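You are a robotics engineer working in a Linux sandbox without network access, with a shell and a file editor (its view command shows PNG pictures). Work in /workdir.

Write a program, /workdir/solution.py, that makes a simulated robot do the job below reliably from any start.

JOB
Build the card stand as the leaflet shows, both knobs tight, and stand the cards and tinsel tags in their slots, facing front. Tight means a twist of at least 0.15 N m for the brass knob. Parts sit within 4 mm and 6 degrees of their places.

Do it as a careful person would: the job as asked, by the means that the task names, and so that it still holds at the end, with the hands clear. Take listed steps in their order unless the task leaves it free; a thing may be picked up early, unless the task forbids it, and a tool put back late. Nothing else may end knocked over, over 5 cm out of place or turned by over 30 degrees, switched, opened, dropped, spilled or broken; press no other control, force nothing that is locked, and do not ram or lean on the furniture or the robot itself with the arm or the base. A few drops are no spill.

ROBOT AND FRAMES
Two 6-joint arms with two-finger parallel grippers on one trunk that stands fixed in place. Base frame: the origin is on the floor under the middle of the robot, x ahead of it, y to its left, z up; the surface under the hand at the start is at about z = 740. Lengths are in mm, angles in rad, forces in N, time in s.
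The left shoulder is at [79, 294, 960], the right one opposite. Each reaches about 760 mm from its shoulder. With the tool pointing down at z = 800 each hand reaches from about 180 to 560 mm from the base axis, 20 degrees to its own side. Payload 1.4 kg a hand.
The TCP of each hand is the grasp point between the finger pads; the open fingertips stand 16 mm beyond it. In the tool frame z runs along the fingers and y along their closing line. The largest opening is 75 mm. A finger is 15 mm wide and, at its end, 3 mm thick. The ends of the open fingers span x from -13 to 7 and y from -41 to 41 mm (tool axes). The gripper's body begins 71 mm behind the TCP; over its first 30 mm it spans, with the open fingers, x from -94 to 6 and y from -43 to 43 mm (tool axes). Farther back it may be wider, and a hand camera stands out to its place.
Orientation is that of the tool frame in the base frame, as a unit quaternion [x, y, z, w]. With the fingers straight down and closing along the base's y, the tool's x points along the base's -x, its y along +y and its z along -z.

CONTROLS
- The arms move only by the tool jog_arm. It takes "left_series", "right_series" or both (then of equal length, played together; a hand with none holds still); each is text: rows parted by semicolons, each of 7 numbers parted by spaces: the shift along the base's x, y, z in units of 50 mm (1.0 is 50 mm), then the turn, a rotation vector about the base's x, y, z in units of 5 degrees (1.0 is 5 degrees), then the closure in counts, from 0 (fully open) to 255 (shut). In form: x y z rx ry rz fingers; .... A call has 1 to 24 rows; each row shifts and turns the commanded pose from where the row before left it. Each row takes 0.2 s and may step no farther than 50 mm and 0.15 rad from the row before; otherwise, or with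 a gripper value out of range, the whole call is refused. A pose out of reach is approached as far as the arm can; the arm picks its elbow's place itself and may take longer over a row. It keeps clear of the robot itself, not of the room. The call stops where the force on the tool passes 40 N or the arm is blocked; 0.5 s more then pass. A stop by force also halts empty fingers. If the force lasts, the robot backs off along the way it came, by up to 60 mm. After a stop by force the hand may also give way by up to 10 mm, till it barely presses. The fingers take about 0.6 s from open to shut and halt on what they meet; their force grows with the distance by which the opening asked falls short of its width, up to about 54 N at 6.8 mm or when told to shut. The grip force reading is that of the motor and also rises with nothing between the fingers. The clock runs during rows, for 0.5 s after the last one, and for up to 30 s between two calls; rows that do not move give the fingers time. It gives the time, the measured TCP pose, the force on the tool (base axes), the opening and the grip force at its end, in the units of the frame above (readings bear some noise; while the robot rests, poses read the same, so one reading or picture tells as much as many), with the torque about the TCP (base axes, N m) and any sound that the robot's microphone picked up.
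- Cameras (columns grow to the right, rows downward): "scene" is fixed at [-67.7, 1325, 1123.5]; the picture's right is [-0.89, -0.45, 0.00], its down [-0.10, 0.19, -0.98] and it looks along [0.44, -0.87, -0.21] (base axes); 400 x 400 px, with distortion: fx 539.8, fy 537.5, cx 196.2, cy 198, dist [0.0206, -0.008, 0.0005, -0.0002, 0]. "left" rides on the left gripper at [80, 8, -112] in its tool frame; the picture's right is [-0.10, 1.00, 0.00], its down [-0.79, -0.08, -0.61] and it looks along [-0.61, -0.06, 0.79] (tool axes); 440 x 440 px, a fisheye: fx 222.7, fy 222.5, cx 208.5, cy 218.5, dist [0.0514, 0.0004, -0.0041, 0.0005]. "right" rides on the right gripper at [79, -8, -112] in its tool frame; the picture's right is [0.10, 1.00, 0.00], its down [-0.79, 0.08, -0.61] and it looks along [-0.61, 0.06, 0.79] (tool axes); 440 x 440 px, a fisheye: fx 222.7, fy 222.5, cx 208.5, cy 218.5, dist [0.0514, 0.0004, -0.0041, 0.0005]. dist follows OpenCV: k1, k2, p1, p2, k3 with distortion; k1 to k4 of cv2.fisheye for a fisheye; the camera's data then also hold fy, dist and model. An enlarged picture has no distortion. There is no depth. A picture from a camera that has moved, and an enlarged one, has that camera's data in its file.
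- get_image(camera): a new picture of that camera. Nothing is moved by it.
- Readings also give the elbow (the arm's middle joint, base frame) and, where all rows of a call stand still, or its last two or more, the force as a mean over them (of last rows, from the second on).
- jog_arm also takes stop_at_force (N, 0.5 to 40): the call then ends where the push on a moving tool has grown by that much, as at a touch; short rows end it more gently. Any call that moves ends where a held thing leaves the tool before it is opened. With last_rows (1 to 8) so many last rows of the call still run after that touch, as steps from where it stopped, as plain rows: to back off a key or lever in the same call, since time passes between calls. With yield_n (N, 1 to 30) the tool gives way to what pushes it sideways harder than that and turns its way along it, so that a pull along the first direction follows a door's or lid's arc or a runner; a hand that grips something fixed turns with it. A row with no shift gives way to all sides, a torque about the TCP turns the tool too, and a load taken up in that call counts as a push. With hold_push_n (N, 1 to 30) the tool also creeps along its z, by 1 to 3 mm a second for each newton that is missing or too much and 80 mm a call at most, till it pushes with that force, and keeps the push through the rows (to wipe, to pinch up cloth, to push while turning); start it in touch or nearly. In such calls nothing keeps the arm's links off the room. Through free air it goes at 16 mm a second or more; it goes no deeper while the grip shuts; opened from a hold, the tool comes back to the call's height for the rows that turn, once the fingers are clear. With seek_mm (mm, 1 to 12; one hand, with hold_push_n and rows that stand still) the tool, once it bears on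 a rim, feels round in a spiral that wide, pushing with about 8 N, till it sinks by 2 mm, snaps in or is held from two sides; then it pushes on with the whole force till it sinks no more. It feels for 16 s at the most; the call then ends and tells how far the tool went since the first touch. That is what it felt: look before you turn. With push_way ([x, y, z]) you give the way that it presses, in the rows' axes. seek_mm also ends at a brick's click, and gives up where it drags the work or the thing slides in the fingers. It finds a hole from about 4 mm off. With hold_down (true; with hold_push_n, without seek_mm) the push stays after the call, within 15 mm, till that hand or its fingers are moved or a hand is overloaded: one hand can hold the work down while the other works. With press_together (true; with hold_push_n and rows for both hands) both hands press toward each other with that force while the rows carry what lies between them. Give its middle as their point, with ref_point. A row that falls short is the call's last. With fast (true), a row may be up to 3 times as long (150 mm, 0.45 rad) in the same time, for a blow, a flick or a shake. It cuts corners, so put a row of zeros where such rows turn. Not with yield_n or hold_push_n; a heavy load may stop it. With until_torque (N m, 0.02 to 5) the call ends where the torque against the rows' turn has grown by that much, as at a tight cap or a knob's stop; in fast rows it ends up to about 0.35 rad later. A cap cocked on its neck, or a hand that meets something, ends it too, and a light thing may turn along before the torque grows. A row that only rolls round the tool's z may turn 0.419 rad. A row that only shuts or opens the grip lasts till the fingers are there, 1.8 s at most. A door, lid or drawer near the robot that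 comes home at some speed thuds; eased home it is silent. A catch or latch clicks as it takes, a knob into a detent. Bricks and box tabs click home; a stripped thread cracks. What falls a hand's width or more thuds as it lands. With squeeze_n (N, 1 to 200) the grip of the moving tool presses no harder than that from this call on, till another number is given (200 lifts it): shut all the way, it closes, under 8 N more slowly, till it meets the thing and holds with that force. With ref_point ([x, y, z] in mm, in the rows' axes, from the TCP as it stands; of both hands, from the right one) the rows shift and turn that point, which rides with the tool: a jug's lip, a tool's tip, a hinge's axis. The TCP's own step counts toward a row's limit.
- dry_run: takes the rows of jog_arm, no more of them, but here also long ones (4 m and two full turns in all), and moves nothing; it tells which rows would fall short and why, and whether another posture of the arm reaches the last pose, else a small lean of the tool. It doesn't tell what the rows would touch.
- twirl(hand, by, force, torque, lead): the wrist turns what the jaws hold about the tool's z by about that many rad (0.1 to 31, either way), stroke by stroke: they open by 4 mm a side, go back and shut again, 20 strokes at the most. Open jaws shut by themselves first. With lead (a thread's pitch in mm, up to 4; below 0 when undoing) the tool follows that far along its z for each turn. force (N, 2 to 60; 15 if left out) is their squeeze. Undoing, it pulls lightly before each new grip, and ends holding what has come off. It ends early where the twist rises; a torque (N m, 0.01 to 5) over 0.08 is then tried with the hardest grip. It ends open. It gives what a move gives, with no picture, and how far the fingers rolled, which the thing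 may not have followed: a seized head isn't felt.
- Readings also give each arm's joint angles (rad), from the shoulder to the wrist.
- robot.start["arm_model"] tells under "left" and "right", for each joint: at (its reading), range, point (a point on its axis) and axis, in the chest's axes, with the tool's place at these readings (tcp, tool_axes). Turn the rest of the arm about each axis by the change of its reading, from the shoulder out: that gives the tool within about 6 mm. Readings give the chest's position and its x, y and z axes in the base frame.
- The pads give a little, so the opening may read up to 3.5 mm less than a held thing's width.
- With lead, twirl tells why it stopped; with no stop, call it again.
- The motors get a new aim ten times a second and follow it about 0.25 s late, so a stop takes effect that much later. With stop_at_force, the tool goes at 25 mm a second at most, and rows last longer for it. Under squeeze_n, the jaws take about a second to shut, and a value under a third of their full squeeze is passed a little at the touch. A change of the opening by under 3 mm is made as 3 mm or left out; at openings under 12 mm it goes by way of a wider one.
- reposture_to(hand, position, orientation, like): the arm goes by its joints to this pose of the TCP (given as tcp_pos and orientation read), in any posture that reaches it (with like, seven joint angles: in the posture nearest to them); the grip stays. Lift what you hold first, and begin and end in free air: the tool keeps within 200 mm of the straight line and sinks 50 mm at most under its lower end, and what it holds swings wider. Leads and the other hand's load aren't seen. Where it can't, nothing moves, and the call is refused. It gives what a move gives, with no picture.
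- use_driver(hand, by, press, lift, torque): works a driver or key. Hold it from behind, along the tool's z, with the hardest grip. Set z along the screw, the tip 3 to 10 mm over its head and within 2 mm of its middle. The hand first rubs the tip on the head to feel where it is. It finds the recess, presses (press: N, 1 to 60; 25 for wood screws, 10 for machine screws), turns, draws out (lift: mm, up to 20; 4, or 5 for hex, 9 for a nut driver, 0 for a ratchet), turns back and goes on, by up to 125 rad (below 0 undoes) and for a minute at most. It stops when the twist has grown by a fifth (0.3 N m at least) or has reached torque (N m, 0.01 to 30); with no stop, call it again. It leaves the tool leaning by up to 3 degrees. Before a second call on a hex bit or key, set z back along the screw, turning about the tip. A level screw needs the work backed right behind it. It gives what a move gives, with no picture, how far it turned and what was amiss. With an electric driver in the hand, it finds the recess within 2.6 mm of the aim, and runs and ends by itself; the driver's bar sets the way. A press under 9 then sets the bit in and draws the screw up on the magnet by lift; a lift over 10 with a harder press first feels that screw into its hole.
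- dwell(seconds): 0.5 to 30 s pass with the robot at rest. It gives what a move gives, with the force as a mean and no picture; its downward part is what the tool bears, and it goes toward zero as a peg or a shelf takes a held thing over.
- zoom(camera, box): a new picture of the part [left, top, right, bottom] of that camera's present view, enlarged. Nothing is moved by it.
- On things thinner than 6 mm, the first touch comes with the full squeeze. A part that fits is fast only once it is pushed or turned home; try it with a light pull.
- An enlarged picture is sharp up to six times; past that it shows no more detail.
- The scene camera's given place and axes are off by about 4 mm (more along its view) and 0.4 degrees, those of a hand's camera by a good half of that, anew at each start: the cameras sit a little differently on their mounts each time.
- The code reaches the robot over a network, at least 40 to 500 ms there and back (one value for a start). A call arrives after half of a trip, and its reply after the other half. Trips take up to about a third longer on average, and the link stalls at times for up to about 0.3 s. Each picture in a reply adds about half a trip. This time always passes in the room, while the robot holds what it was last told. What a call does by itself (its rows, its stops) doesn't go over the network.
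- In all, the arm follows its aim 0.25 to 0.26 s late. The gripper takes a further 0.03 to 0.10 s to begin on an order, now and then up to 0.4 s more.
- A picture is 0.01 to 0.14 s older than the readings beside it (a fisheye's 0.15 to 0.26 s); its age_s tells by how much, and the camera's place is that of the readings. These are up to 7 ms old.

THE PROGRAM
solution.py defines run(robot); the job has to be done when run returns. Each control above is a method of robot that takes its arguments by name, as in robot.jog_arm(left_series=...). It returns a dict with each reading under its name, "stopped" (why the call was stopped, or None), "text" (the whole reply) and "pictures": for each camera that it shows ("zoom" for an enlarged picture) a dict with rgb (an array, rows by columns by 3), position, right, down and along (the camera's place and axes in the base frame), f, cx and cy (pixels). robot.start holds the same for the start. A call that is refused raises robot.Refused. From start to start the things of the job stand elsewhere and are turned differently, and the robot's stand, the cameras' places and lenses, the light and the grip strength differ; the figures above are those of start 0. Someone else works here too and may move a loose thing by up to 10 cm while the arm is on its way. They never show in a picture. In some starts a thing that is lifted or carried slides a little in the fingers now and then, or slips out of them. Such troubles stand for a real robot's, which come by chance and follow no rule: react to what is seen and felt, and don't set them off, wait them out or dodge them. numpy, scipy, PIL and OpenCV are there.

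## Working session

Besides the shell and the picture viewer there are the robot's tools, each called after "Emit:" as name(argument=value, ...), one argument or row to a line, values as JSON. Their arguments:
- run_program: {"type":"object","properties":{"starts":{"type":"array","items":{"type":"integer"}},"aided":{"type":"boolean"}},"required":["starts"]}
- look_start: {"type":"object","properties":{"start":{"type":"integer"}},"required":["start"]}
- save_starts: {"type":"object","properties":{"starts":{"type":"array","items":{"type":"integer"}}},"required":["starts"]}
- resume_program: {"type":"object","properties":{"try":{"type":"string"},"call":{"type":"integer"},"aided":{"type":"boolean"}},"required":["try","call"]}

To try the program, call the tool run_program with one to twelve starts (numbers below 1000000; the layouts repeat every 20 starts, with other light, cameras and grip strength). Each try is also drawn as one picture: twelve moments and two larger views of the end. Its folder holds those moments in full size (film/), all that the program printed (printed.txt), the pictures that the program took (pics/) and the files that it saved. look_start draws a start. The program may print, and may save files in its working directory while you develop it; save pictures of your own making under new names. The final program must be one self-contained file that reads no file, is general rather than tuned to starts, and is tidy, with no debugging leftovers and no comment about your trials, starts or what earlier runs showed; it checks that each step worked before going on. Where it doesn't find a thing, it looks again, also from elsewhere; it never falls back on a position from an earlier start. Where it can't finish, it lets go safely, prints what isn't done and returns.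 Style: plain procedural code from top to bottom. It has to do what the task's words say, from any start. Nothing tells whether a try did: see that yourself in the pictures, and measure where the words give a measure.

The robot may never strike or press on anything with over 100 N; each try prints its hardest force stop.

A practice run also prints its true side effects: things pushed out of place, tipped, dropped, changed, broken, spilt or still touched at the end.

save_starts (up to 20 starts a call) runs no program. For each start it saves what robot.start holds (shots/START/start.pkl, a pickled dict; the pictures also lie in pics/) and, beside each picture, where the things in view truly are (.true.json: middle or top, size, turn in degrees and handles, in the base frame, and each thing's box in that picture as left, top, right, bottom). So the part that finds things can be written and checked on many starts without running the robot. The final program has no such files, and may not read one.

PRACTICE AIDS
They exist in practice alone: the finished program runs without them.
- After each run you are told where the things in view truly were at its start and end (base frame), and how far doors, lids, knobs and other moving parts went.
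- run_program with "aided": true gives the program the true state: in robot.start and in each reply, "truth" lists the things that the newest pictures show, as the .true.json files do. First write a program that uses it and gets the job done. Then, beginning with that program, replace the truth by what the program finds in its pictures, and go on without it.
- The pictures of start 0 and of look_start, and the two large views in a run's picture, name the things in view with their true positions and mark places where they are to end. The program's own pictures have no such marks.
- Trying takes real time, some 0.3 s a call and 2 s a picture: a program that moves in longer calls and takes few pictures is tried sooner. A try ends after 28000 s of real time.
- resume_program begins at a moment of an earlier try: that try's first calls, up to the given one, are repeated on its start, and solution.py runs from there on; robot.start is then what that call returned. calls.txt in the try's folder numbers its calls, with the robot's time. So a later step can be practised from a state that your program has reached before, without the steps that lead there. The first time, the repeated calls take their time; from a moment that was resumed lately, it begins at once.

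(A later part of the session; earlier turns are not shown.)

```bash
cd /workdir/dev; cat p9_run.py p5_motion.py
```

```text
# ---------------------------------------------------------------- the job

def build(undone):
    """Follows the leaflet, striking each step off the list when it has worked."""
    survey()
    sort_tags()
    steps = leaflet_steps()
    frame_steps, card_steps = steps[:10], steps[10:]
    now.steps = {step.name: step for step in steps}
    undone[:] = now.steps
    stops = stops_for_base()
    for step in frame_steps:
        if step.name == "bar":                           # the posts have gone in close behind the rails
            undone += [rail.name for rail in steps[2:5] if not try_to(confirm, rail.name, rail)]
        if not (try_to(do_first_step, step.name, step, stops) if step is steps[0] else try_to(do_step, step.name, step)):
            return
        undone.remove(step.name)
    home = pose_of("rack")
    try_to(slide_rack, "rack", shift(min(0, 235 - home[0, 3]), 0, 0) @ home)
    if hinders(*card_steps[1:3]):                        # the leaflet leaves the order in the blue rail free
        card_steps[1:3] = card_steps[2], card_steps[1]
    for step in card_steps:
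        if not try_to(do_step, step.name, step):
            break
        undone.remove(step.name)
    else:
        undone += [rail.name for rail in steps[2:5] if not try_to(press_home, "base", rail)]
        undone += [step.name for step in card_steps if not try_to(confirm, step.name, step)]
    clear_hands()
    if not try_to(slide_rack, "rack", home, 9):         # lifted, since its front may hang over the table's edge
        undone.append("putting the rack back")


def clear_hands():
    for hand in HANDS:
        if now.arms[hand].held:
            try_to(set_down, now.arms[hand].held, hand)


def run(robot):
    begin(robot)
    lay_out()
    undone = ["the whole stand"]
    try:
        build(undone)
    except Exception as trouble:
        print(trouble)
    clear_hands()
    for hand in HANDS:
        try_to(park, "base", hand)
    print("Not done: " + ", ".join(undone) if undone else "The stand is built and all cards and tags are in.")


# ---------------------------------------------------------------- keeping clear

LEVERS = np.array([600, 600, 450, 280, 230, 130])      # about how far the hand goes for a rad of each joint


class Trouble(Exception):
    """A step did not work."""


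def other(hand):
    return HANDS[hand == "left"]


def blocks_of(scene):
    """Six planes and eight corners for each block of these (model, pose)."""
    return np.concatenate([np.concatenate([m["blocks"][:, :6] @ inv(T), m["blocks"][:, 6:] @ T.T], 1) for m, T in scene])


def gap(a, b):
    """At least so far apart are two sets of blocks; below zero they overlap."""
    def outside(a, b):
        corners = b[:, 6:].transpose(1, 0, 2).reshape(-1, 4)
        return (a[:, :6].reshape(-1, 4) @ corners.T).reshape(len(a), 6, 8, len(b)).min(2).max(1)
    return np.maximum(outside(a, b), outside(b, a).T).min()


def placed(name):
    return MODELS[now.things[name].kind], pose_of(name)


def fixtures(skip=(), furniture=None):
    """The blocks of all that the hands do not hold."""
    names = [n for n, thing in now.things.items() if thing.kind and thing.parent not in HANDS and n not in skip]
    return blocks_of([placed(n) for n in names] + (furniture or now.furniture))


def arm_blocks(hand):
    arm = now.arms[hand]
    return blocks_of(arm_links(hand, joints_now(hand), arm.opening) + ([placed(arm.held)] if arm.held else []))


def clearance(hand, q, opening, room, rival=None, load=None):
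    """The gap between an arm, with a load (model, pose in the tool), and the room or the other arm."""
    links = arm_links(hand, q, opening)
    carried = [(load[0], links[0][1] @ load[1])] if load else []
    body = blocks_of(carried + links)
    least = gap(body[:-1], room)
    if q[2] > 2.1:                           # the folded arm brings the camera near to the upper arm
        least = min(least, gap(blocks_of(links[:1]), body[-1:]))
    if rival is not None:
        least = min(least, 0.55 * (gap(body, rival) - 8))
    if load:
        least = min(least, gap(body[:len(load[0]["blocks"])], body[-3:]))
    return least


def load_of(hand):
    held = now.arms[hand].held
    return (MODELS[now.things[held].kind], now.things[held].pose) if held else None


def find_path(hand, goal, margins=(28, 16, 7, 7, 7), start=None, rival=None):
    """Joint positions that lead to the goal well clear of everything, or None. With a start and a rival's blocks,
    it is for the empty hand at a later time."""
    room, opening, load = fixtures(), 45, None
    if start is None:
        start, rival, opening, load = joints_now(hand), arm_blocks(other(hand)), now.arms[hand].opening, load_of(hand)
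    ends = [(q, clearance(hand, q, opening, room, rival, load)) for q in (start, goal)]
    if ends[1][1] < -3:
        return None

    def free(q, margin):
        need = min([margin] + [g - 2 + 0.005 * margin * np.linalg.norm((q - end) * LEVERS) for end, g in ends])
        return clearance(hand, q, opening, room, rival, load) > need

    def way_is_free(a, b, margin):
        count = int(np.linalg.norm((b - a) * LEVERS) / 14) + 2
        return all(free(a + (b - a) * k / count, margin) for k in sorted(range(1, count), key=lambda k: -(k & -k)))

    if way_is_free(start, goal, margins[0]):
        return [start, goal]
    tools = [arm_links(hand, q, opening)[0][1] for q in (start, goal)]
    for margin in margins:
        drawn = [joints_for(hand, shift(-x, 0, z) @ T @ shift(0, 0, -back))[0] for T in tools
                 for x, z, back in ((0, 35, 0), (15, 70, 0), (0, 120, 0), (40, 170, 0), (0, 0, 45), (0, 40, 80), (60, 60, 0))]
        for k in range(1600 // margin):
            between = start + (goal - start) * now.rng.choice([0, 1, now.rng.random()])
            lifted = shift(*now.rng.normal((-20, 0, 90), 45)) @ arm_links(hand, between, opening)[0][1]
            aside = now.rng.normal(size=6) * 60 / LEVERS
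            drawn.append((joints_for(hand, lifted)[0], between + aside * now.rng.uniform(0.4, 2),
                          between + (park_joints(hand) - between) * now.rng.uniform(0, 0.7) + aside)[k % 3])
        drawn = np.clip(drawn, JOINT_LOW + 0.08, JOINT_HIGH - 0.08)
        nodes, checked = np.array([start, goal] + [q for q in drawn if q[2] > 0.5 and free(q, margin)]), set()
        lengths = np.linalg.norm((nodes[:, None] - nodes) * LEVERS, axis=2)
        lengths = lengths + 50 + 0.002 * lengths ** 2
        for _ in range(400):
            total, before = dijkstra(lengths, indices=1, return_predecessors=True)
            if total[0] > 1e5:
                break
            route = [0]
            while route[-1] != 1:
                route.append(before[route[-1]])
            for i, j in zip(route, route[1:]):
                if (i, j) not in checked and not way_is_free(nodes[i], nodes[j], margin):
                    lengths[i, j] = lengths[j, i] = 1e6
                    break
                checked.add((i, j))
            else:
                for k in range(len(route) - 2, 0, -1):
                    if way_is_free(nodes[route[k - 1]], nodes[route[k + 1]], margin):
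                        del route[k]
                return nodes[route]
    return None


# ---------------------------------------------------------------- moving

DEAD_BAND = np.array([5, 10, 10, 7, 6, 6]) / 1000       # friction holds each joint within this of its aim
STIFFNESS = np.array([80, 80, 80, 5, 5, 5]) * 1000.0    # N mm a rad
BIG_JOINTS = np.array([1, 1, 1, 0, 0, 0])
UP = np.array([0, 0, 1.0])


def aim_reached(poses):
    """The aim after rows through these poses: the last one, or else part way along the row that fell short."""
    short = re.search(r"out of reach.*?row (\d+).*?short by ([\d.]+) mm and ([\d.]+) rad", now.reply["text"])
    if not short:
        return poses[-1]
    start, end = poses[int(short[1]) - 1:][:2]
    step = pose_step(inv(start) @ end)
    part = 1 - (float(short[2]) + 200 * float(short[3])) / (np.linalg.norm(step[:3]) + 200 * np.linalg.norm(step[3:]) + 0.1)
    return start @ step_pose(step * max(part, 0))


def send(aims, **options):
    """Plays rows that lead to these aims ({hand: poses as they are read}). Tells why it was stopped."""
    steps = {hand: [(a, b[:3, 3] - a[:3, 3], rotvec(b[:3, :3] @ a[:3, :3].T)) for a, b in zip([now.arms[hand].aim] + poses, poses)]
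             for hand, poses in aims.items()}
    parts = 1 + np.max([[int(max(np.linalg.norm(way) / 49, np.linalg.norm(turn) / 0.148)) for _, way, turn in each]
                        for each in steps.values()], axis=0)
    aims = {hand: [frame(rot_of(turn * k / n) @ T[:3, :3], T[:3, 3] + way * k / n)
                   for (T, way, turn), n in zip(steps[hand], parts) for k in range(1, n + 1)] for hand in aims}
    for first in range(0, max(map(len, aims.values())), 24):
        series, before = {}, {hand: read_joints(hand) for hand in HANDS}
        ways = {hand: [now.arms[hand].aim] + poses[first:first + 24] for hand, poses in aims.items()}
        for hand, poses in ways.items():
            steps = [[*(b - a)[:3, 3] / 50, *rotvec(b[:3, :3] @ a[:3, :3].T) / (5 * DEG)] for a, b in zip(poses, poses[1:])]
            closure = " %d" % round(255 * (1 - now.arms[hand].opening / 75))
            series[hand + "_series"] = ";".join(" ".join("%.5f" % v for v in step) + closure for step in steps)
        now.reply = now.robot.jog_arm(**series, **options)
        for hand, poses in ways.items():
            arm_moved(hand, np.abs(read_joints(hand) - before[hand]).sum())
            now.arms[hand].aim = read_pose(hand) if now.reply["stopped"] else aim_reached(poses)
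        if now.reply["stopped"] or "out of reach" in now.reply["text"]:
            return now.reply["stopped"] or "a pose is out of reach"
    return None


def readings_for(hand, q):
    """The joint readings at which the arm truly stands at these joint angles."""
    goal, guess = arm_links(hand, q, 0)[0][1], q - now.arms[hand].error[:6]
    T, slope = arm_truth(hand, guess)
    weight = np.array([1, 1, 1, 200, 200, 200])
    J = slope[:, :6] * weight[:, None]
    return guess + np.linalg.solve(J.T @ J + 200 * np.eye(6), J.T @ (pose_step(inv(T) @ goal) * weight))


def within_limits(q):
    return np.clip(q, JOINT_LOW + 0.01, JOINT_HIGH - 0.01)


def aims_along(hand, path, pace=1.0):
    """Aims for rows along a path of joint angles, easing in and out."""
    sag = now.arms[hand].sag
    path = [arm_joints(hand, now.arms[hand].aim)[0]] + [within_limits(readings_for(hand, q) - sag) for q in path]
    fine = np.vstack([np.linspace(a, b, 2 + int(np.abs(b - a).max() / 0.05))[1:] for a, b in zip(path, path[1:])])
    fine = np.vstack([path[0], fine])
    poses = [arm_pose(hand, q) for q in fine]
    steps = np.array([pose_step(inv(a) @ b) for a, b in zip(poses, poses[1:])])
    rows = np.max([np.linalg.norm(steps[:, :3], axis=1) / 44, np.linalg.norm(steps[:, 3:], axis=1) / 0.135,
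                   np.abs(np.diff(fine, axis=0)).max(1) / 0.2], axis=0)
    clock = np.concatenate([[0], np.cumsum(rows + 1e-6)]) / pace
    speeds = np.concatenate([[0.5], np.ones(max(0, int(clock[-1]))), [0.5, 0.2]])
    times = np.cumsum(speeds) / speeds.sum() * clock[-1]
    return [arm_pose(hand, [np.interp(t, clock, column) for column in fine.T]) for t in times]


def follow(hand, path, pace=1.0):
    play(hand, aims_along(hand, path, pace))


def straight(hand, goal, start=None):
    """Joint angles along the straight way of the tool to a pose."""
    start = pose_of(hand) if start is None else start
    step = pose_step(inv(start) @ goal)
    count = 1 + int(max(np.linalg.norm(step[:3]) / 15, np.linalg.norm(step[3:]) / 0.1))
    return [joints_for(hand, start @ step_pose(step * k / count))[0] for k in range(1, count + 1)]


def park_joints(hand):
    return joints_for(hand, tool_pose((270, 440 * SIDE[hand], 1010), 15 * SIDE[hand], 20, 15 * SIDE[hand]))[0]


def park(hand):
    path = find_path(hand, park_joints(hand))
    if path is not None and np.abs(path[0] - path[-1]).max() > 0.1:
        follow(hand, path[1:])


def travel(hand, goal, alone=False):
    """Takes the arm to these joint angles; unless alone, the other arm moves aside if it is in the way."""
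    cramped = not alone and gap(blocks_of(arm_links(hand, goal, 40)), arm_blocks(other(hand))) < 100
    path = None if cramped else find_path(hand, goal, (28, 16))
    if path is None:
        if not alone:
            park(other(hand))
        path = find_path(hand, goal)
    if path is None:
        raise Trouble("no free way for the %s arm" % hand)
    follow(hand, path[1:])


def bend_elbow(hand):
    """An elbow that has gone through its straight position comes back only while the hand sinks at full stretch."""
    q, stops = read_joints(hand), [(0, 0), (-0.47, 0), (-0.15, 0.17), (-0.39, 0.6)]
    if q[2] < 0.28:
        turns = np.vstack([np.linspace(a, b, 9)[1:] for a, b in zip(stops, stops[1:])])
        send({hand: [arm_pose(hand, within_limits(q + (0, lift, bend, -lift - bend, 0, 0))) for lift, bend in turns]})


def set_opening(hand, opening, **options):
    now.arms[hand].opening = float(np.clip(opening, 0, 75))
    send({hand: [now.arms[hand].aim]}, **options)


def give(hand, q, point, way, push=(0, 0, 0), twist=0.0):
    """The step of the joints' aims, mostly the soft wrist's, that shifts a point which rides on the tool
    this way, and also pushes there (N) and twists about the upright (N mm)."""
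    _, points, axes = arm_chain(hand, q)
    J = np.cross(axes, point - points).T
    return (J.T @ (np.linalg.solve(J / STIFFNESS @ J.T, way) + push) + axes[:, 2] * twist) / STIFFNESS


def aim_at(hand, q, extra=0.0):
    return arm_pose(hand, within_limits(readings_for(hand, q) - now.arms[hand].sag + extra))


def play(hand, aims, **options):
    stopped = send({hand: aims}, **options)
    if stopped or read_joints(hand)[2] < 0.2:
        raise Trouble(stopped or "the %s elbow is overstretched" % hand)


def miss(hand, goal, point):
    """The step from a pose that rides on the tool to where it is with the tool at its goal."""
    return pose_step(inv(pose_of(hand) @ point) @ goal @ point)


def settle(hand, goal, point, way, within, tries=3, lead_in=()):
    """Brings a pose that rides on the tool to rest where it is with the tool at its goal, ready to go on this way.
    The big joints arrive going that way, which takes up their friction; the wrist is shaken free of its own."""
    arm, q = now.arms[hand], joints_for(hand, goal)[0]
    going = np.where(joints_for(hand, shift(*way) @ goal)[0] - q > -3e-4, 1, -1) * BIG_JOINTS
    unhindered, shifted, off = arm.sag - DEAD_BAND * (going - arm.going), np.zeros(3), np.zeros(6)
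    arm.sag, arm.going = unhindered, going
    slope = np.array([joints_for(hand, shift(*axis) @ goal)[0] - q for axis in np.eye(3)]).T
    for attempt in range(tries):
        behind = -DEAD_BAND * going
        far = np.linalg.norm(miss(hand, goal, point)[:3]) > 10
        aims = aims_along(hand, list(lead_in) + [q + 3 * behind], 0.5)[:-1] if far else [aim_at(hand, q, 3 * behind)]
        for back, shake in zip((3, 2.2, 1.6, 1.1, 0.7, 0.4, 0.2, 0, 0), (25, -22, 19, -16, 13, -10, 8, -6, 0)):
            aims.append(aim_at(hand, q, back * behind + shake * (1 - BIG_JOINTS) / 1000))
        play(hand, aims)
        lead_in, before, off = (), off, miss(hand, goal, point)
        # A miss is put down to the joints' sag, but to a shift of the aim where that would take much sag.
        error = (0.95 if np.linalg.norm(off[:3]) > 2.5 and off[:3] @ before[:3] >= 0 else 0.5) * (joints_now(hand) - q)
        drift = np.linalg.solve(slope.T @ slope + 0.007 ** 2 * np.eye(3), slope.T @ error)
        arm.sag, arm.aim, shifted = np.clip(arm.sag + error - slope @ drift, -0.06, 0.06), shift(*drift) @ arm.aim, shifted + drift
        say("     settle", pretty(off), arm.sag * 1000, drift)
        if np.all(np.abs(off[:3]) < within) and np.linalg.norm(off[3:]) < 0.8 * DEG * max(1, within[0] / 2):
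            return
        if attempt and np.linalg.norm(off[:3]) > 7:
            arm.sag, arm.aim = unhindered, shift(*-shifted) @ arm.aim
            return


def creep(hand, path, extras):
    """Goes on slowly from where the arm has settled, taking up the friction of each big joint that turns back."""
    arm, aims, turned_at = now.arms[hand], [], path[0]
    for q, extra in zip(path, extras):
        going = np.where((q - turned_at) * arm.going < -0.002, -arm.going, arm.going)
        turned_at = np.where((q - turned_at) * going > 0, q, turned_at)
        arm.sag, arm.going = arm.sag - DEAD_BAND * (going - arm.going), going
        aims.append(aim_at(hand, q, extra))
    play(hand, aims)
```

```bash
cd /workdir/dev; sed -n 300,398p p8_job.py
```

```text
    wrist = unit(apply(inv(seat_of(step)), arm_chain(hand, joints_now(hand))[1][4]))[:2]

    def lean(way, part=1.0):
        return turn_x(-8 * part * way[1]) @ turn_y(8 * part * way[0])

    def merit(way):
        q, margin = joints_for(hand, seat_of(step) @ shift(0, 0, rim) @ lean(way) @ tool)
        return min(100 * margin, 2 * clearance(hand, q, 14, room), 10) - 5 * way @ wrist + now.rng.random()

    def poses(start, end, count):
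        return [shift(*way * out, z) @ lean(way, part) for out, z, part in np.linspace(start, end, count + 1)[1:]]

    way = max(np.array(list(product((-1, 1), (-1, 1)))), key=merit)
    corner = shift(*7 * way, 0)
    hover(hand, step, corner, shift(*2.5 * way, rim + 3) @ lean(way), recheck, (1.2, 1.2, 2))
    glide(hand, step, corner, poses((2, rim + 2, 1), (1.5, rim - 3.5, 1), 8), (0, 0), (0, 0, -0.3))
    glide(hand, step, corner, poses((2, rim - 3.5, 1), (8, rim - 6, 1), 12), (2, 2), (*0.65 * way, -1.2), period=4)
    if np.abs(end_offsets(step).mean(0)[:2]).max() > 7:
        step.sink += 4
        return False
    glide(hand, step, corner, poses((8, rim - 6, 1), (7, rim - 13, -0.1), 18), (1.5, 1.5), (*0.45 * way, -1.2), 40, 4)
    if end_heights(step).max() > rim - 7.5 or np.abs(end_offsets(step).mean(0)[:2]).max() > 8:
        return False
    lower(hand, step, rim - 13, -1.5, 12, (1.5, 1.5), period=4)
    return True


def thread_on(hand, step, recheck):
    """Lowers the bar over both studs. These sway too freely to be felt for."""
    rim = step.depth
    hover(hand, step, np.eye(4), shift(0, 0, rim + 3), recheck, (0.8, 0.8, 2))
    return (lower(hand, step, rim + 2, rim - 5, 8, (0, 0)) < rim - 2 and lower(hand, step, rim - 5, rim - 11, 10, (2, 2)) < rim - 8
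            and lower(hand, step, rim - 11, -1.5, 14, (1.5, 1.5), period=4) < 8)


def come_over(hand, step, stay=True):
    """Brings the held part over its seat and measures both, with the other hand's camera from as many places as it takes.
    Gives a function that measures them again."""
    name, watcher, thing = step.name, other(hand), now.things[step.name]
    supports = [n for n, _ in step.supports]
    travel(hand, joints_for(hand, seat_of(step) @ shift(0, 0, step.depth + 22) @ inv(thing.pose))[0])
    (half, top), low = MODELS[thing.kind]["high"][1:], -40 if thing.kind == "knob" else -10
    wide, near = (apply(seat_of(step), list(product((-15, 15), (-half - 12, half + 12), (low, step.depth + 25 + up))))
                  for up in (top, min(top, 50)))
    busy = [seat_of(step) @ turn_z(angle) @ inv(thing.pose) @ shift(0, 0, -back)
            for angle in ((20, -35, -90) if thing.kind == "knob" else (0,)) for back in (0, 45)]

    def recheck(points=near):
        fits = np.array([[fit.good for fit in look(camera, supports + [name], points)] for camera in (hand, watcher)])
        if not fits[:, -1].any():
            raise Trouble("the %s is not seen" % name)
        if not fits[:, :-1].any():
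            raise Trouble("the place for the %s is not seen" % name)

    let_sway(step)
    go_and_view(watcher, [name] + supports, wide, stay, busy)
    recheck(wide)
    for _ in range(2):
        say("   doubt", doubt_about([name] + supports))
        if doubt_about([name] + supports) > 0.8:
            go_and_view(watcher, [name] + supports, near, busy=busy)
            look(watcher, supports + [name], near)
    return recheck


def let_sway(step):
    """The sides and posts have play in the base, so they and the bar may have moved at any touch."""
    for name, _ in step.supports:
        if now.things[name].kind in SWAY:
            loosen(name, SWAY[now.things[name].kind])


def spiral(k):
    """The k-th of some small shifts that spread evenly round the origin."""
    return turn_z(137.5 * k) @ shift(0.55 * np.sqrt(k), 0, 0) @ turn_z(-137.5 * k)


def insert(hand, step):
    name, kind = step.name, now.things[step.name].kind
    way_in = lay_in if kind.endswith("rail") else {"post": stand_in, "bar": thread_on}.get(kind, slot_in)
    for attempt in range(6):
        if attempt % 3 == 0:
            step.sink = 0
            recheck = come_over(hand, step, attempt == 0)
        step.aside = spiral(attempt)
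        down = way_in(hand, step, recheck)
        loosen(name, play_of(name) / 4)
        if down:
            recheck()
            if way_in is slot_in and step.depth / 2 < end_heights(step).max() < step.depth - 2:      # it has turned in the fingers
                lower(hand, step, step.depth / 2, -3, 10, (2.5, 2), period=4)
                recheck()
            if is_seated(step, 3.3 if way_in is lay_in else step.depth / 2):
                break
        lower(hand, step, end_heights(step).min(), step.depth + 12, 12, (2, 2), period=4)
        let_sway(step)
    else:
        raise Trouble("the %s does not go in" % name)
    step.sink = step.lean = 0
```

```bash
cd /workdir; ls runs | tr '\n' ' '; for d in runs/*_start*; do grep -H -E "TROUBLE.*(not where it was|place for the .* not seen)" $d/say.txt 2>/dev/null | head -3; done | cut -c1-160
```

```text
046_start108 046_start109 046_start110 046_start111 046_start112 046_start113 046_start114 046_start115 046_start116 046_start117 046_start118 046_start119 052_start13 052_start18 052_start5 052_start9 053_start120 053_start121 053_start122 053_start123 053_start124 053_start125 053_start126 053_start127 053_start128 053_start129 053_start130 053_start131 054_start102 054_start121 054_start122 055_start124 056_start124 057_start124 058_start132 058_start133 058_start134 058_start135 058_start136 058_start137 058_start138 058_start139 058_start140 058_start141 058_start142 058_start143 059_start144 059_start145 059_start146 059_start147 059_start148 059_start149 059_start150 059_start151 059_start152 059_start153 059_start154 059_start155 runs/046_start114/say.txt: 756 TROUBLE navy card the navy card is not where it was
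runs/046_start116/say.txt: 760 TROUBLE navy card the navy card is not where it was
runs/046_start117/say.txt: 131 TROUBLE green rail the green rail is not where it was
runs/053_start123/say.txt: 356 TROUBLE knob 0 the knob 0 is not where it was
runs/053_start124/say.txt:1331 TROUBLE tag 2 the tag 2 is not where it was
runs/054_start122/say.txt:  18 TROUBLE side 0 the base is not where it was
runs/054_start122/say.txt:  28 TROUBLE side 0 the base is not where it was
runs/058_start133/say.txt: 920 TROUBLE navy card the place for the navy card is not seen
runs/058_start133/say.txt: 926 TROUBLE navy card the place for the navy card is not seen
runs/058_start133/say.txt: 932 TROUBLE navy card the place for the navy card is not seen
runs/058_start137/say.txt: 771 TROUBLE navy card the navy card is not where it was
runs/058_start142/say.txt:  18 TROUBLE side 0 the base is not where it was
runs/059_start144/say.txt:  60 TROUBLE side 0 the place for the side 0 is not seen
runs/059_start147/say.txt:  97 TROUBLE red rail the red rail is not where it was
runs/059_start150/say.txt:1028 TROUBLE tag 6 the place for the tag 6 is not seen
```

```bash
cd /workdir/dev; cat p7_grips.py
```

```text
# ---------------------------------------------------------------- choosing grips

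HANDOVER_COST, EDGE_COST, PICK_SLACKS = 7.0, 25.0, (20, 14, 10)


def pad_places(kind):
    """Where the middle of the pads may lie on a part, (y, z), and what speaks against it."""
    half, top = MODELS[kind]["high"][1:]
    if kind == "post":
        return [(y, z, 0.9 * y + abs(z - 110) / 40) for y in (0, 3, 5, 7, 9) for z in (80, 110, 150)]
    if kind == "knob":
        return [(0, 14.5, 0)]
    if kind == "side":
        return [(-8, 56, 0), (-40, 94, 1), (-46, 60, 1.5), (-46, 25, 2), (40, 18, 2), (0, 18, 2)]
    if kind in BEAMS:
        return [(y, top - 12, max(abs(y) / 25, abs(y) / 5 - 16)) for y in range(-150, 151, 30)]
    if "tag" in kind:
        places = [(0, 87, 0), (0, 91, 1.5), (13, 86, 0.3), (14, 90, 1.8), (27, 78, 1.2), (27, 14, 2)]
    else:
        places = [(y, top - down, y / 35 + cost) for y in (0, half / 2, half - 14) for down, cost in ((14, 0), (8, 1.5))]
        places += [(half - 14, top * part, 2) for part in (0.7, 0.45, 0.15)]
    return places + [(-y, z, cost) for y, z, cost in places if y]


def twins(kind):
    """The turns that leave a part as it is."""
    return [turn_z(a) for a in range(0, 360, 180 if kind in BEAMS else {"post": 90, "knob": 20}.get(kind, 360))]


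def make_grip(kind, pose, width, cost=0.0, number=-1):
    """A grip: the tool's pose in the part, the width held, a cost, and how far back the fingers stand clear."""
    back = 36.0
    while gap(blocks_of([(hand_model(0), pose @ shift(0, 0, -back))]), MODELS[kind]["blocks"]) < 16:
        back += 6
    return SimpleNamespace(pose=pose, width=width, cost=cost, number=number, back=shift(0, 0, -back))


@lru_cache(maxsize=None)
def grips_of(kind):
    """The grips by a part's faces; for a side that lies flat, also by the edges of its highest or lowest step."""
    model, grips = MODELS[kind], []
    for y, z, cost in pad_places(kind):
        faces = [(shift(0, y, z), 2 * model["high"][0])]
        if kind in BEAMS:
            faces.append((shift(0, y, model["high"][2] / 2) @ turn_y(90), model["high"][2]))
        for (middle, width), angle, flip in product(faces, range(-180, 180, 15), (90, -90)):
            pose = middle @ turn_x(angle) @ turn_z(flip) @ turn_y(180) @ inv(PAD)
            hand = blocks_of([(hand_model(round(width + 4)), pose)])
            if gap(hand[:4], model["blocks"]) > 12 and gap(hand[4:], model["blocks"]) > 1:
                grips.append(make_grip(kind, pose, width, cost, len(grips)))
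    if kind == "side":
        for middle, face, angle, flip in product((shift(0, -40, 100), shift(0, 54, 20) @ turn_x(90)), (0, 180), range(-30, 31, 15), (0, 180)):
            pose = middle @ turn_y(face) @ shift(2.5 - 7 * abs(np.sin(angle * DEG)), 0, 0) @ turn_y(90 + angle) @ turn_z(flip) @ shift(0, 0, -16)
            grips.append(make_grip(kind, pose, 40, EDGE_COST + abs(angle) / 10, len(grips)))
    return grips


def options(kind, pose, rise, grips, hands=HANDS, swings=(), askew=0, leeway=0):
    """The ways in which an arm can reach a part at a pose, lift it, back off from it and swing it about its axis;
    cheapest first. A hand that stands askew about that axis rolls the part as it shuts."""
    found = []
    for grip, twin, hand in product(grips, twins(kind), hands):
        tool = pose @ turn_z(askew) @ twin @ grip.pose
        if tool[2, 2] > 0.2:
            continue
        poses = [tool, tool @ grip.back, shift(0, 0, rise) @ tool] + [pose @ turn_z(a) @ twin @ grip.pose for a in swings]
        margin, least = 1.0, 0.06 - 0.015 * leeway
        for T in poses:
            margin = min(margin, joints_for(hand, T)[1]) if margin > least else margin
        if margin > least:
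            cost = grip.cost + 14 * max(0, 0.25 - margin) + 35 * max(0, 0.13 - margin) + 1.5 * (1 + tool[2, 2]) + abs(askew) / 4
            cost += now.whim * now.rng.random()
            found.append(SimpleNamespace(cost=cost, hand=hand, grip=grip, twin=twin, tool=tool, poses=poses, askew=askew,
                                         leeway=leeway, full=None))
    return sorted(found, key=lambda option: option.cost)


def full_cost(option, room, slacks):
    """An option's cost with its nearness to other things, with the jaws wider than the part by the best of some slacks."""
    if option.full is None:
        option.full = np.inf
        for slack in slacks:
            least, opening = 10.0, option.grip.width + slack
            for T in option.poses + [option.tool @ shift(0, 0, -20)]:
                if least > 1 - option.leeway:
                    least = min(least, clearance(option.hand, joints_for(option.hand, T)[0], opening, room))
            cost = option.cost + 0.06 * ((10 - least) ** 2 + (10 - slack / 2) ** 2)
            if least > 1 - option.leeway and cost < option.full:
                option.full, option.opening = cost, opening
            if least > 8:
                break
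    return option.full


def cheapest(choices, room, slacks, count):
    found = []
    for option in choices:
        if len(found) >= count:
            break
        if full_cost(option, room, slacks) < np.inf:
            found.append(option)
    return sorted(found, key=lambda option: option.full)


def present_grip(hand):
    """The grip in which a hand holds its part."""
    thing, width = now.things[now.arms[hand].held], now.arms[hand].width
    return make_grip(thing.kind, inv(thing.pose), width, EDGE_COST * (width > 30))


# ---------------------------------------------------------------- passing a part from hand to hand

def crowding(held, grip):
    """What speaks against taking a part in one grip from a hand that holds it in another."""
    holder = blocks_of([(hand_model(round(held.width + 16)), held.pose)])
    apart = min(gap(holder, blocks_of([(hand_model(round(grip.width + 20)), grip.pose @ back)])) for back in (np.eye(4), grip.back))
    return 0.25 * max(0, 20 - apart) if apart > (6 if held.number < 0 else 10) else np.inf


def meeting_place(hand, held, grip, kind):
    """Joint angles at which this hand can pass a part from one grip to the other hand's, or None."""
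    taker, room, load = other(hand), fixtures(), (MODELS[kind], inv(held.pose))
    between = inv(held.pose) @ grip.pose
    starts = joints_now(hand), joints_now(taker)

    def rate(T):
        (own, own_margin), (q, margin) = joints_for(hand, T), joints_for(taker, T @ between)
        margin = min(margin, own_margin)
        if margin > 0.12:
            margin = min(margin, joints_for(taker, T @ between @ grip.back)[1], joints_for(hand, T @ held.back)[1])
        way = np.linalg.norm((own - starts[0]) * LEVERS) + np.linalg.norm((q - starts[1]) * LEVERS)
        return way / 800 + 10 * max(0, 0.45 - margin) + np.linalg.norm(T[:3, 3] - (380, -40, 1020)) / 200, margin, T, own, q

    found = [rate(T) for T in now.meetings[hand]]
    for _ in range(300):
        toward, pitch = -SIDE[hand] * now.rng.uniform(-20, 110), now.rng.uniform(0, 110)
        found.append(rate(tool_pose(now.rng.uniform((280, -250, 900), (500, 150, 1150)), toward + now.rng.uniform(-120, 120), pitch, toward)))
    for size in (1.0, 0.5):
        found.sort(key=lambda f: f[0])
        if found[0][1] < -0.3 * size:
            return None
        found += [rate(f[2] @ step_pose(now.rng.normal(size=6) * np.repeat((50, 0.3), 3) * size)) for f in found[:25] * 6]
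    searches = 0
    for _, _, T, own, q in sorted((f for f in found if f[1] > 0.12), key=lambda f: f[0])[:80]:
        mine, its = arm_links(hand, own, held.width), arm_links(taker, q, grip.width + 20)
        behind, away = joints_for(taker, T @ between @ grip.back)[0], joints_for(hand, T @ held.back)[0]
        if (min(gap(blocks_of(mine[1:]), blocks_of(its)), gap(blocks_of(mine), blocks_of(its[1:]))) > 15
                and clearance(hand, own, held.width, room, None, load) > 25 and clearance(taker, q, 50, room) > 25
                and clearance(taker, behind, 50, room) > 20):
            part, searches = [(load[0], T @ load[1])], searches + 1
            if all(find_path(arm, park_joints(arm), (16,), start, blocks_of(links + part)) is not None
                   for arm, start, links in ((taker, behind, mine), (hand, away, its))):
                now.meetings[hand] = now.meetings[hand][-20:] + [T]
                return own
            if searches == 3:
                break
    return None


def plan_passing(kind, starts, places, best):
    """The cheapest way from one of these holds to one of these places by one or two handovers, if it costs less
    than best: (cost, the hold to start from, the other hand's grip, where they meet)."""
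    def turned(grip):
        return [SimpleNamespace(**dict(vars(grip), pose=twin @ grip.pose)) for twin in twins(kind)]

    ways = [(start.full + place.full + HANDOVER_COST, start, place.grip, None)
            for start, place in product(starts, places) if start.hand != place.hand]
    ways += [(start.full + place.full + 2 * HANDOVER_COST + middle.cost + now.rng.random(), start, middle, place.grip)
             for start, place in product(starts[:6], places[:8]) if start.hand == place.hand for middle in grips_of(kind)]
    tried = 0
    for cost, start, first, last in sorted(ways, key=lambda way: way[0]):
        if cost >= best[0] - 0.5 or tried > (60 if best[0] == np.inf else 12):
            break
        for grip, after in product(turned(first), turned(last) if last else [None]):
            total = cost + crowding(start.grip, grip)
            if after and total < best[0]:
                total += crowding(grip, after)
            if total < best[0] - 0.5:
                tried += 1
                meeting = meeting_place(start.hand, start.grip, grip, kind)
                if meeting is not None and (not after or meeting_place(other(start.hand), grip, after, kind) is not None):
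                    best = total, start, grip, meeting
    return best


def direct_pick(picks, places, room):
    """The cheapest of these picks whose grip also serves for one of these places: (cost, pick)."""
    best, by_grip = (np.inf, None), {}
    for place in places:
        by_grip.setdefault((place.hand, place.grip.number), []).append(place)
    pairs = [(pick, place) for pick in picks for place in by_grip.get((pick.hand, pick.grip.number), [])]
    for pick, place in sorted(pairs, key=lambda pair: pair[0].cost + pair[1].cost):
        if pick.cost + place.cost >= best[0]:
            break
        if full_cost(place, room, [12]) < np.inf:
            best = min(best, (full_cost(pick, room, PICK_SLACKS) + place.full, pick), key=lambda b: b[0])
    return best


def choose_pick(name, places):
    """The best way to pick a part up, with a view to placing it in one of these ways, or else to laying it down elsewhere."""
    kind, room = now.things[name].kind, fixtures([name])
    for leeway in (0, 3):
        for askews in [(0,), (-12, 12, -22, 22)][:1 + (kind == "post")]:
            picks = [pick for askew in askews for pick in options(kind, pose_of(name), 35, grips_of(kind), askew=askew, leeway=leeway)]
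            picks.sort(key=lambda pick: pick.cost)
            best = direct_pick(picks, places, room)
            if picks and places and kind != "knob" and best[0] > picks[0].cost + places[0].cost + HANDOVER_COST:
                best = plan_passing(kind, cheapest(picks, room, PICK_SLACKS, 120), cheapest(places, room, [12], 40), best)
            if best[0] < np.inf:
                return best[1]
        spare = [] if places and is_card(name) else cheapest(picks, room, PICK_SLACKS, 20)
        if spare:
            return spare[0]
    raise Trouble("no grip on the " + name)


def choose_spot(hand, places):
    """The tool's pose that lays the held part on a free spot, as flat as the grip allows, and if possible so that
    it can be picked up there for one of these places. A knob may also go on the post tray, which both hands reach."""
    kind, (model, held), spots, found = now.things[now.arms[hand].held].kind, load_of(hand), [], []
    rests, room = [rest @ twin for rest in ways_to_lie(kind) for twin in twins(kind)], fixtures()
    for k in range(20000):
        x, y, yaw, tilt = now.rng.uniform((max(240, now.table_front + 40), -500, -180, -90), (560, 500, 180, 90))
        pose = turn_z(yaw) @ turn_y(tilt * (k % 8 == 0)) @ rests[now.rng.integers(len(rests))]
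        pose = shift(0, 0, 1 - blocks_of([(model, pose), (hand_model(40), pose @ inv(held))])[:, 6:, 2].min()) @ pose
        floor = (x, y, TABLE_Z) if kind != "knob" or k % 3 else apply(pose_of("post tray"), now.rng.uniform((-26, -146, 9), (26, 90, 9)))
        cost = apply(pose, (model["low"] + model["high"]) / 2)[2] - 3 * pose[2, 2] + np.hypot(floor[0] - 320, floor[1]) / 100
        spots.append((cost, shift(*floor) @ pose))
    for cost, pose in sorted(spots, key=lambda spot: spot[0]):
        if found and (len(found) == 80 or cost > found[0][1] + 6):
            break
        (q, margin), (over, over_margin) = (joints_for(hand, shift(0, 0, z) @ pose @ inv(held)) for z in (0, 30))
        if min(margin, over_margin) > 0.1 and all(clearance(hand, at, 50, room, None, (model, held)) > least for at, least in ((q, 0), (over, 16))):
            picks = options(kind, pose, 35, grips_of(kind)) if places else []
            found.append((min(direct_pick(picks, places, room)[0], 50) + cost, cost, pose @ inv(held)))
    if not found:
        raise Trouble("no free spot for the " + kind)
    return min(found, key=lambda spot: spot[0])[2]


def choose_handover(hand, step, places):
    """How the hand can place the part that it holds, or else the other hand's grip on it and where they meet."""
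    kind, room, held = now.things[step.name].kind, fixtures(), present_grip(hand)
    here = cheapest(places_for(step, [held], [hand], leeway=4), room, [12], 20)
    best = (here[0].full - 4 if here else np.inf, None, None, None)
    if kind != "knob":
        best = plan_passing(kind, [SimpleNamespace(hand=hand, grip=held, full=0.0)], cheapest(places, room, [12], 40), best)
    return (here[0], None, None) if here and not best[1] else (None, *best[2:])


# ---------------------------------------------------------------- the places in the stand

SIDE_FOOT, POST_FOOT, SLOT_DEPTH = 8.0, 26.0, 13.5


def make_step(name, supports, depth):
    """A part, the poses of its seat on what carries it, and how deep it goes in. While the seat is felt for,
    the aim lies a little aside of it, and sinks if the part passes over it without a touch. A card that is
    hard to reach leans toward the robot."""
    return SimpleNamespace(name=name, supports=supports, depth=depth, aside=np.eye(4), sink=0, lean=0, push=np.zeros(3),
                           hand=None, drift=np.zeros(2))


def leaflet_steps():
    steps = [make_step("side %d" % k, [("base", shift(-18.3, y, SIDE_FOOT) @ turn_z(90))], 22 - SIDE_FOOT)
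             for k, y in enumerate((118, -118))]
    for name, y, top in (("red rail", 40, 40), ("green rail", 0, 78), ("blue rail", -40, 116)):
        steps.append(make_step(name, [("side %d" % k, shift(0, y, top - 14) @ turn_z(-90)) for k in range(2)], 14))
    steps += [make_step("post %d" % k, [("base", shift(65, y, POST_FOOT))], 56 - POST_FOOT) for k, y in enumerate((148, -148))]
    steps.append(make_step("bar", [("post %d" % k, shift(0, 0, 170)) for k in range(2)], 28))
    steps += [make_step("knob %d" % k, [("bar", shift(0, y, 20))], 8) for k, y in enumerate((148, -148))]
    steps.append(make_step("winter card", [("bar", shift(0, 0, 20 - SLOT_DEPTH))], SLOT_DEPTH))
    tags = {kind: [name for name, thing in now.things.items() if thing.kind == kind] for kind in ("green tag", "white tag")}
    rows = [("blue rail", ["navy card", "yellow card"], (75, -75), 2), ("green rail", tags["green tag"], (79, 0, -79), 1),
            ("red rail", tags["white tag"], (118.5, 39.5, -39.5, -118.5), 0)]
    for rail, names, places, lean in rows:
        # Leaning forward within the slot's play keeps the hand off the cards behind.
        steps += [make_step(name, [(rail, shift(0, y, 26 - SLOT_DEPTH) @ turn_y(-lean))], SLOT_DEPTH) for name, y in zip(names, places)]
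    return steps


def seat_of(step):
    """Where a part belongs. A beam lies along the line between its two supports."""
    poses = [pose_of(name) @ T @ shift(0, 0, -step.sink) @ turn_y(-step.lean) for name, T in step.supports]
    if len(poses) == 1:
        return poses[0]
    along = unit((poses[0] - poses[1])[:3, 3] * (1, 1, 0))
    return frame(np.array([np.cross(along, (0, 0, 1)), along, (0, 0, 1)]).T, (poses[0] + poses[1])[:3, 3] / 2)


def carrier_of(step):
    return step.supports[0][0] if len(step.supports) == 1 else "base"


def places_for(step, grips, hands=HANDS, leeway=0):
    kind = now.things[step.name].kind
    if kind == "knob":
        return options(kind, seat_of(step) @ shift(0, 0, 5), step.depth + 18, grips, hands, (-35, -70), leeway=leeway)
    return options(kind, seat_of(step), step.depth + 23, grips, hands, leeway=leeway)


def hinders(first, second):
    """Tells whether one step's part, once in its seat, would leave the hands hardly a way to place another's."""
    kinds = [now.things[step.name].kind for step in (first, second)]
    room = np.concatenate([fixtures([second.name]), blocks_of([(MODELS[kinds[0]], seat_of(first))])])
    return len(cheapest(places_for(second, grips_of(kinds[1])), room, [12], 4)) < 4


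def relabel(name, turn):
    """Turns a part's axes by a turn that leaves the part as it is."""
    thing, slope = now.things[name], adjoint(inv(turn))
    thing.pose = thing.pose @ turn
    now.cov[thing.at] = slope @ now.cov[thing.at]
    now.cov[:, thing.at] = now.cov[:, thing.at] @ slope.T


def off_seat(step):
    return pose_step(inv(seat_of(step)) @ pose_of(step.name))
```

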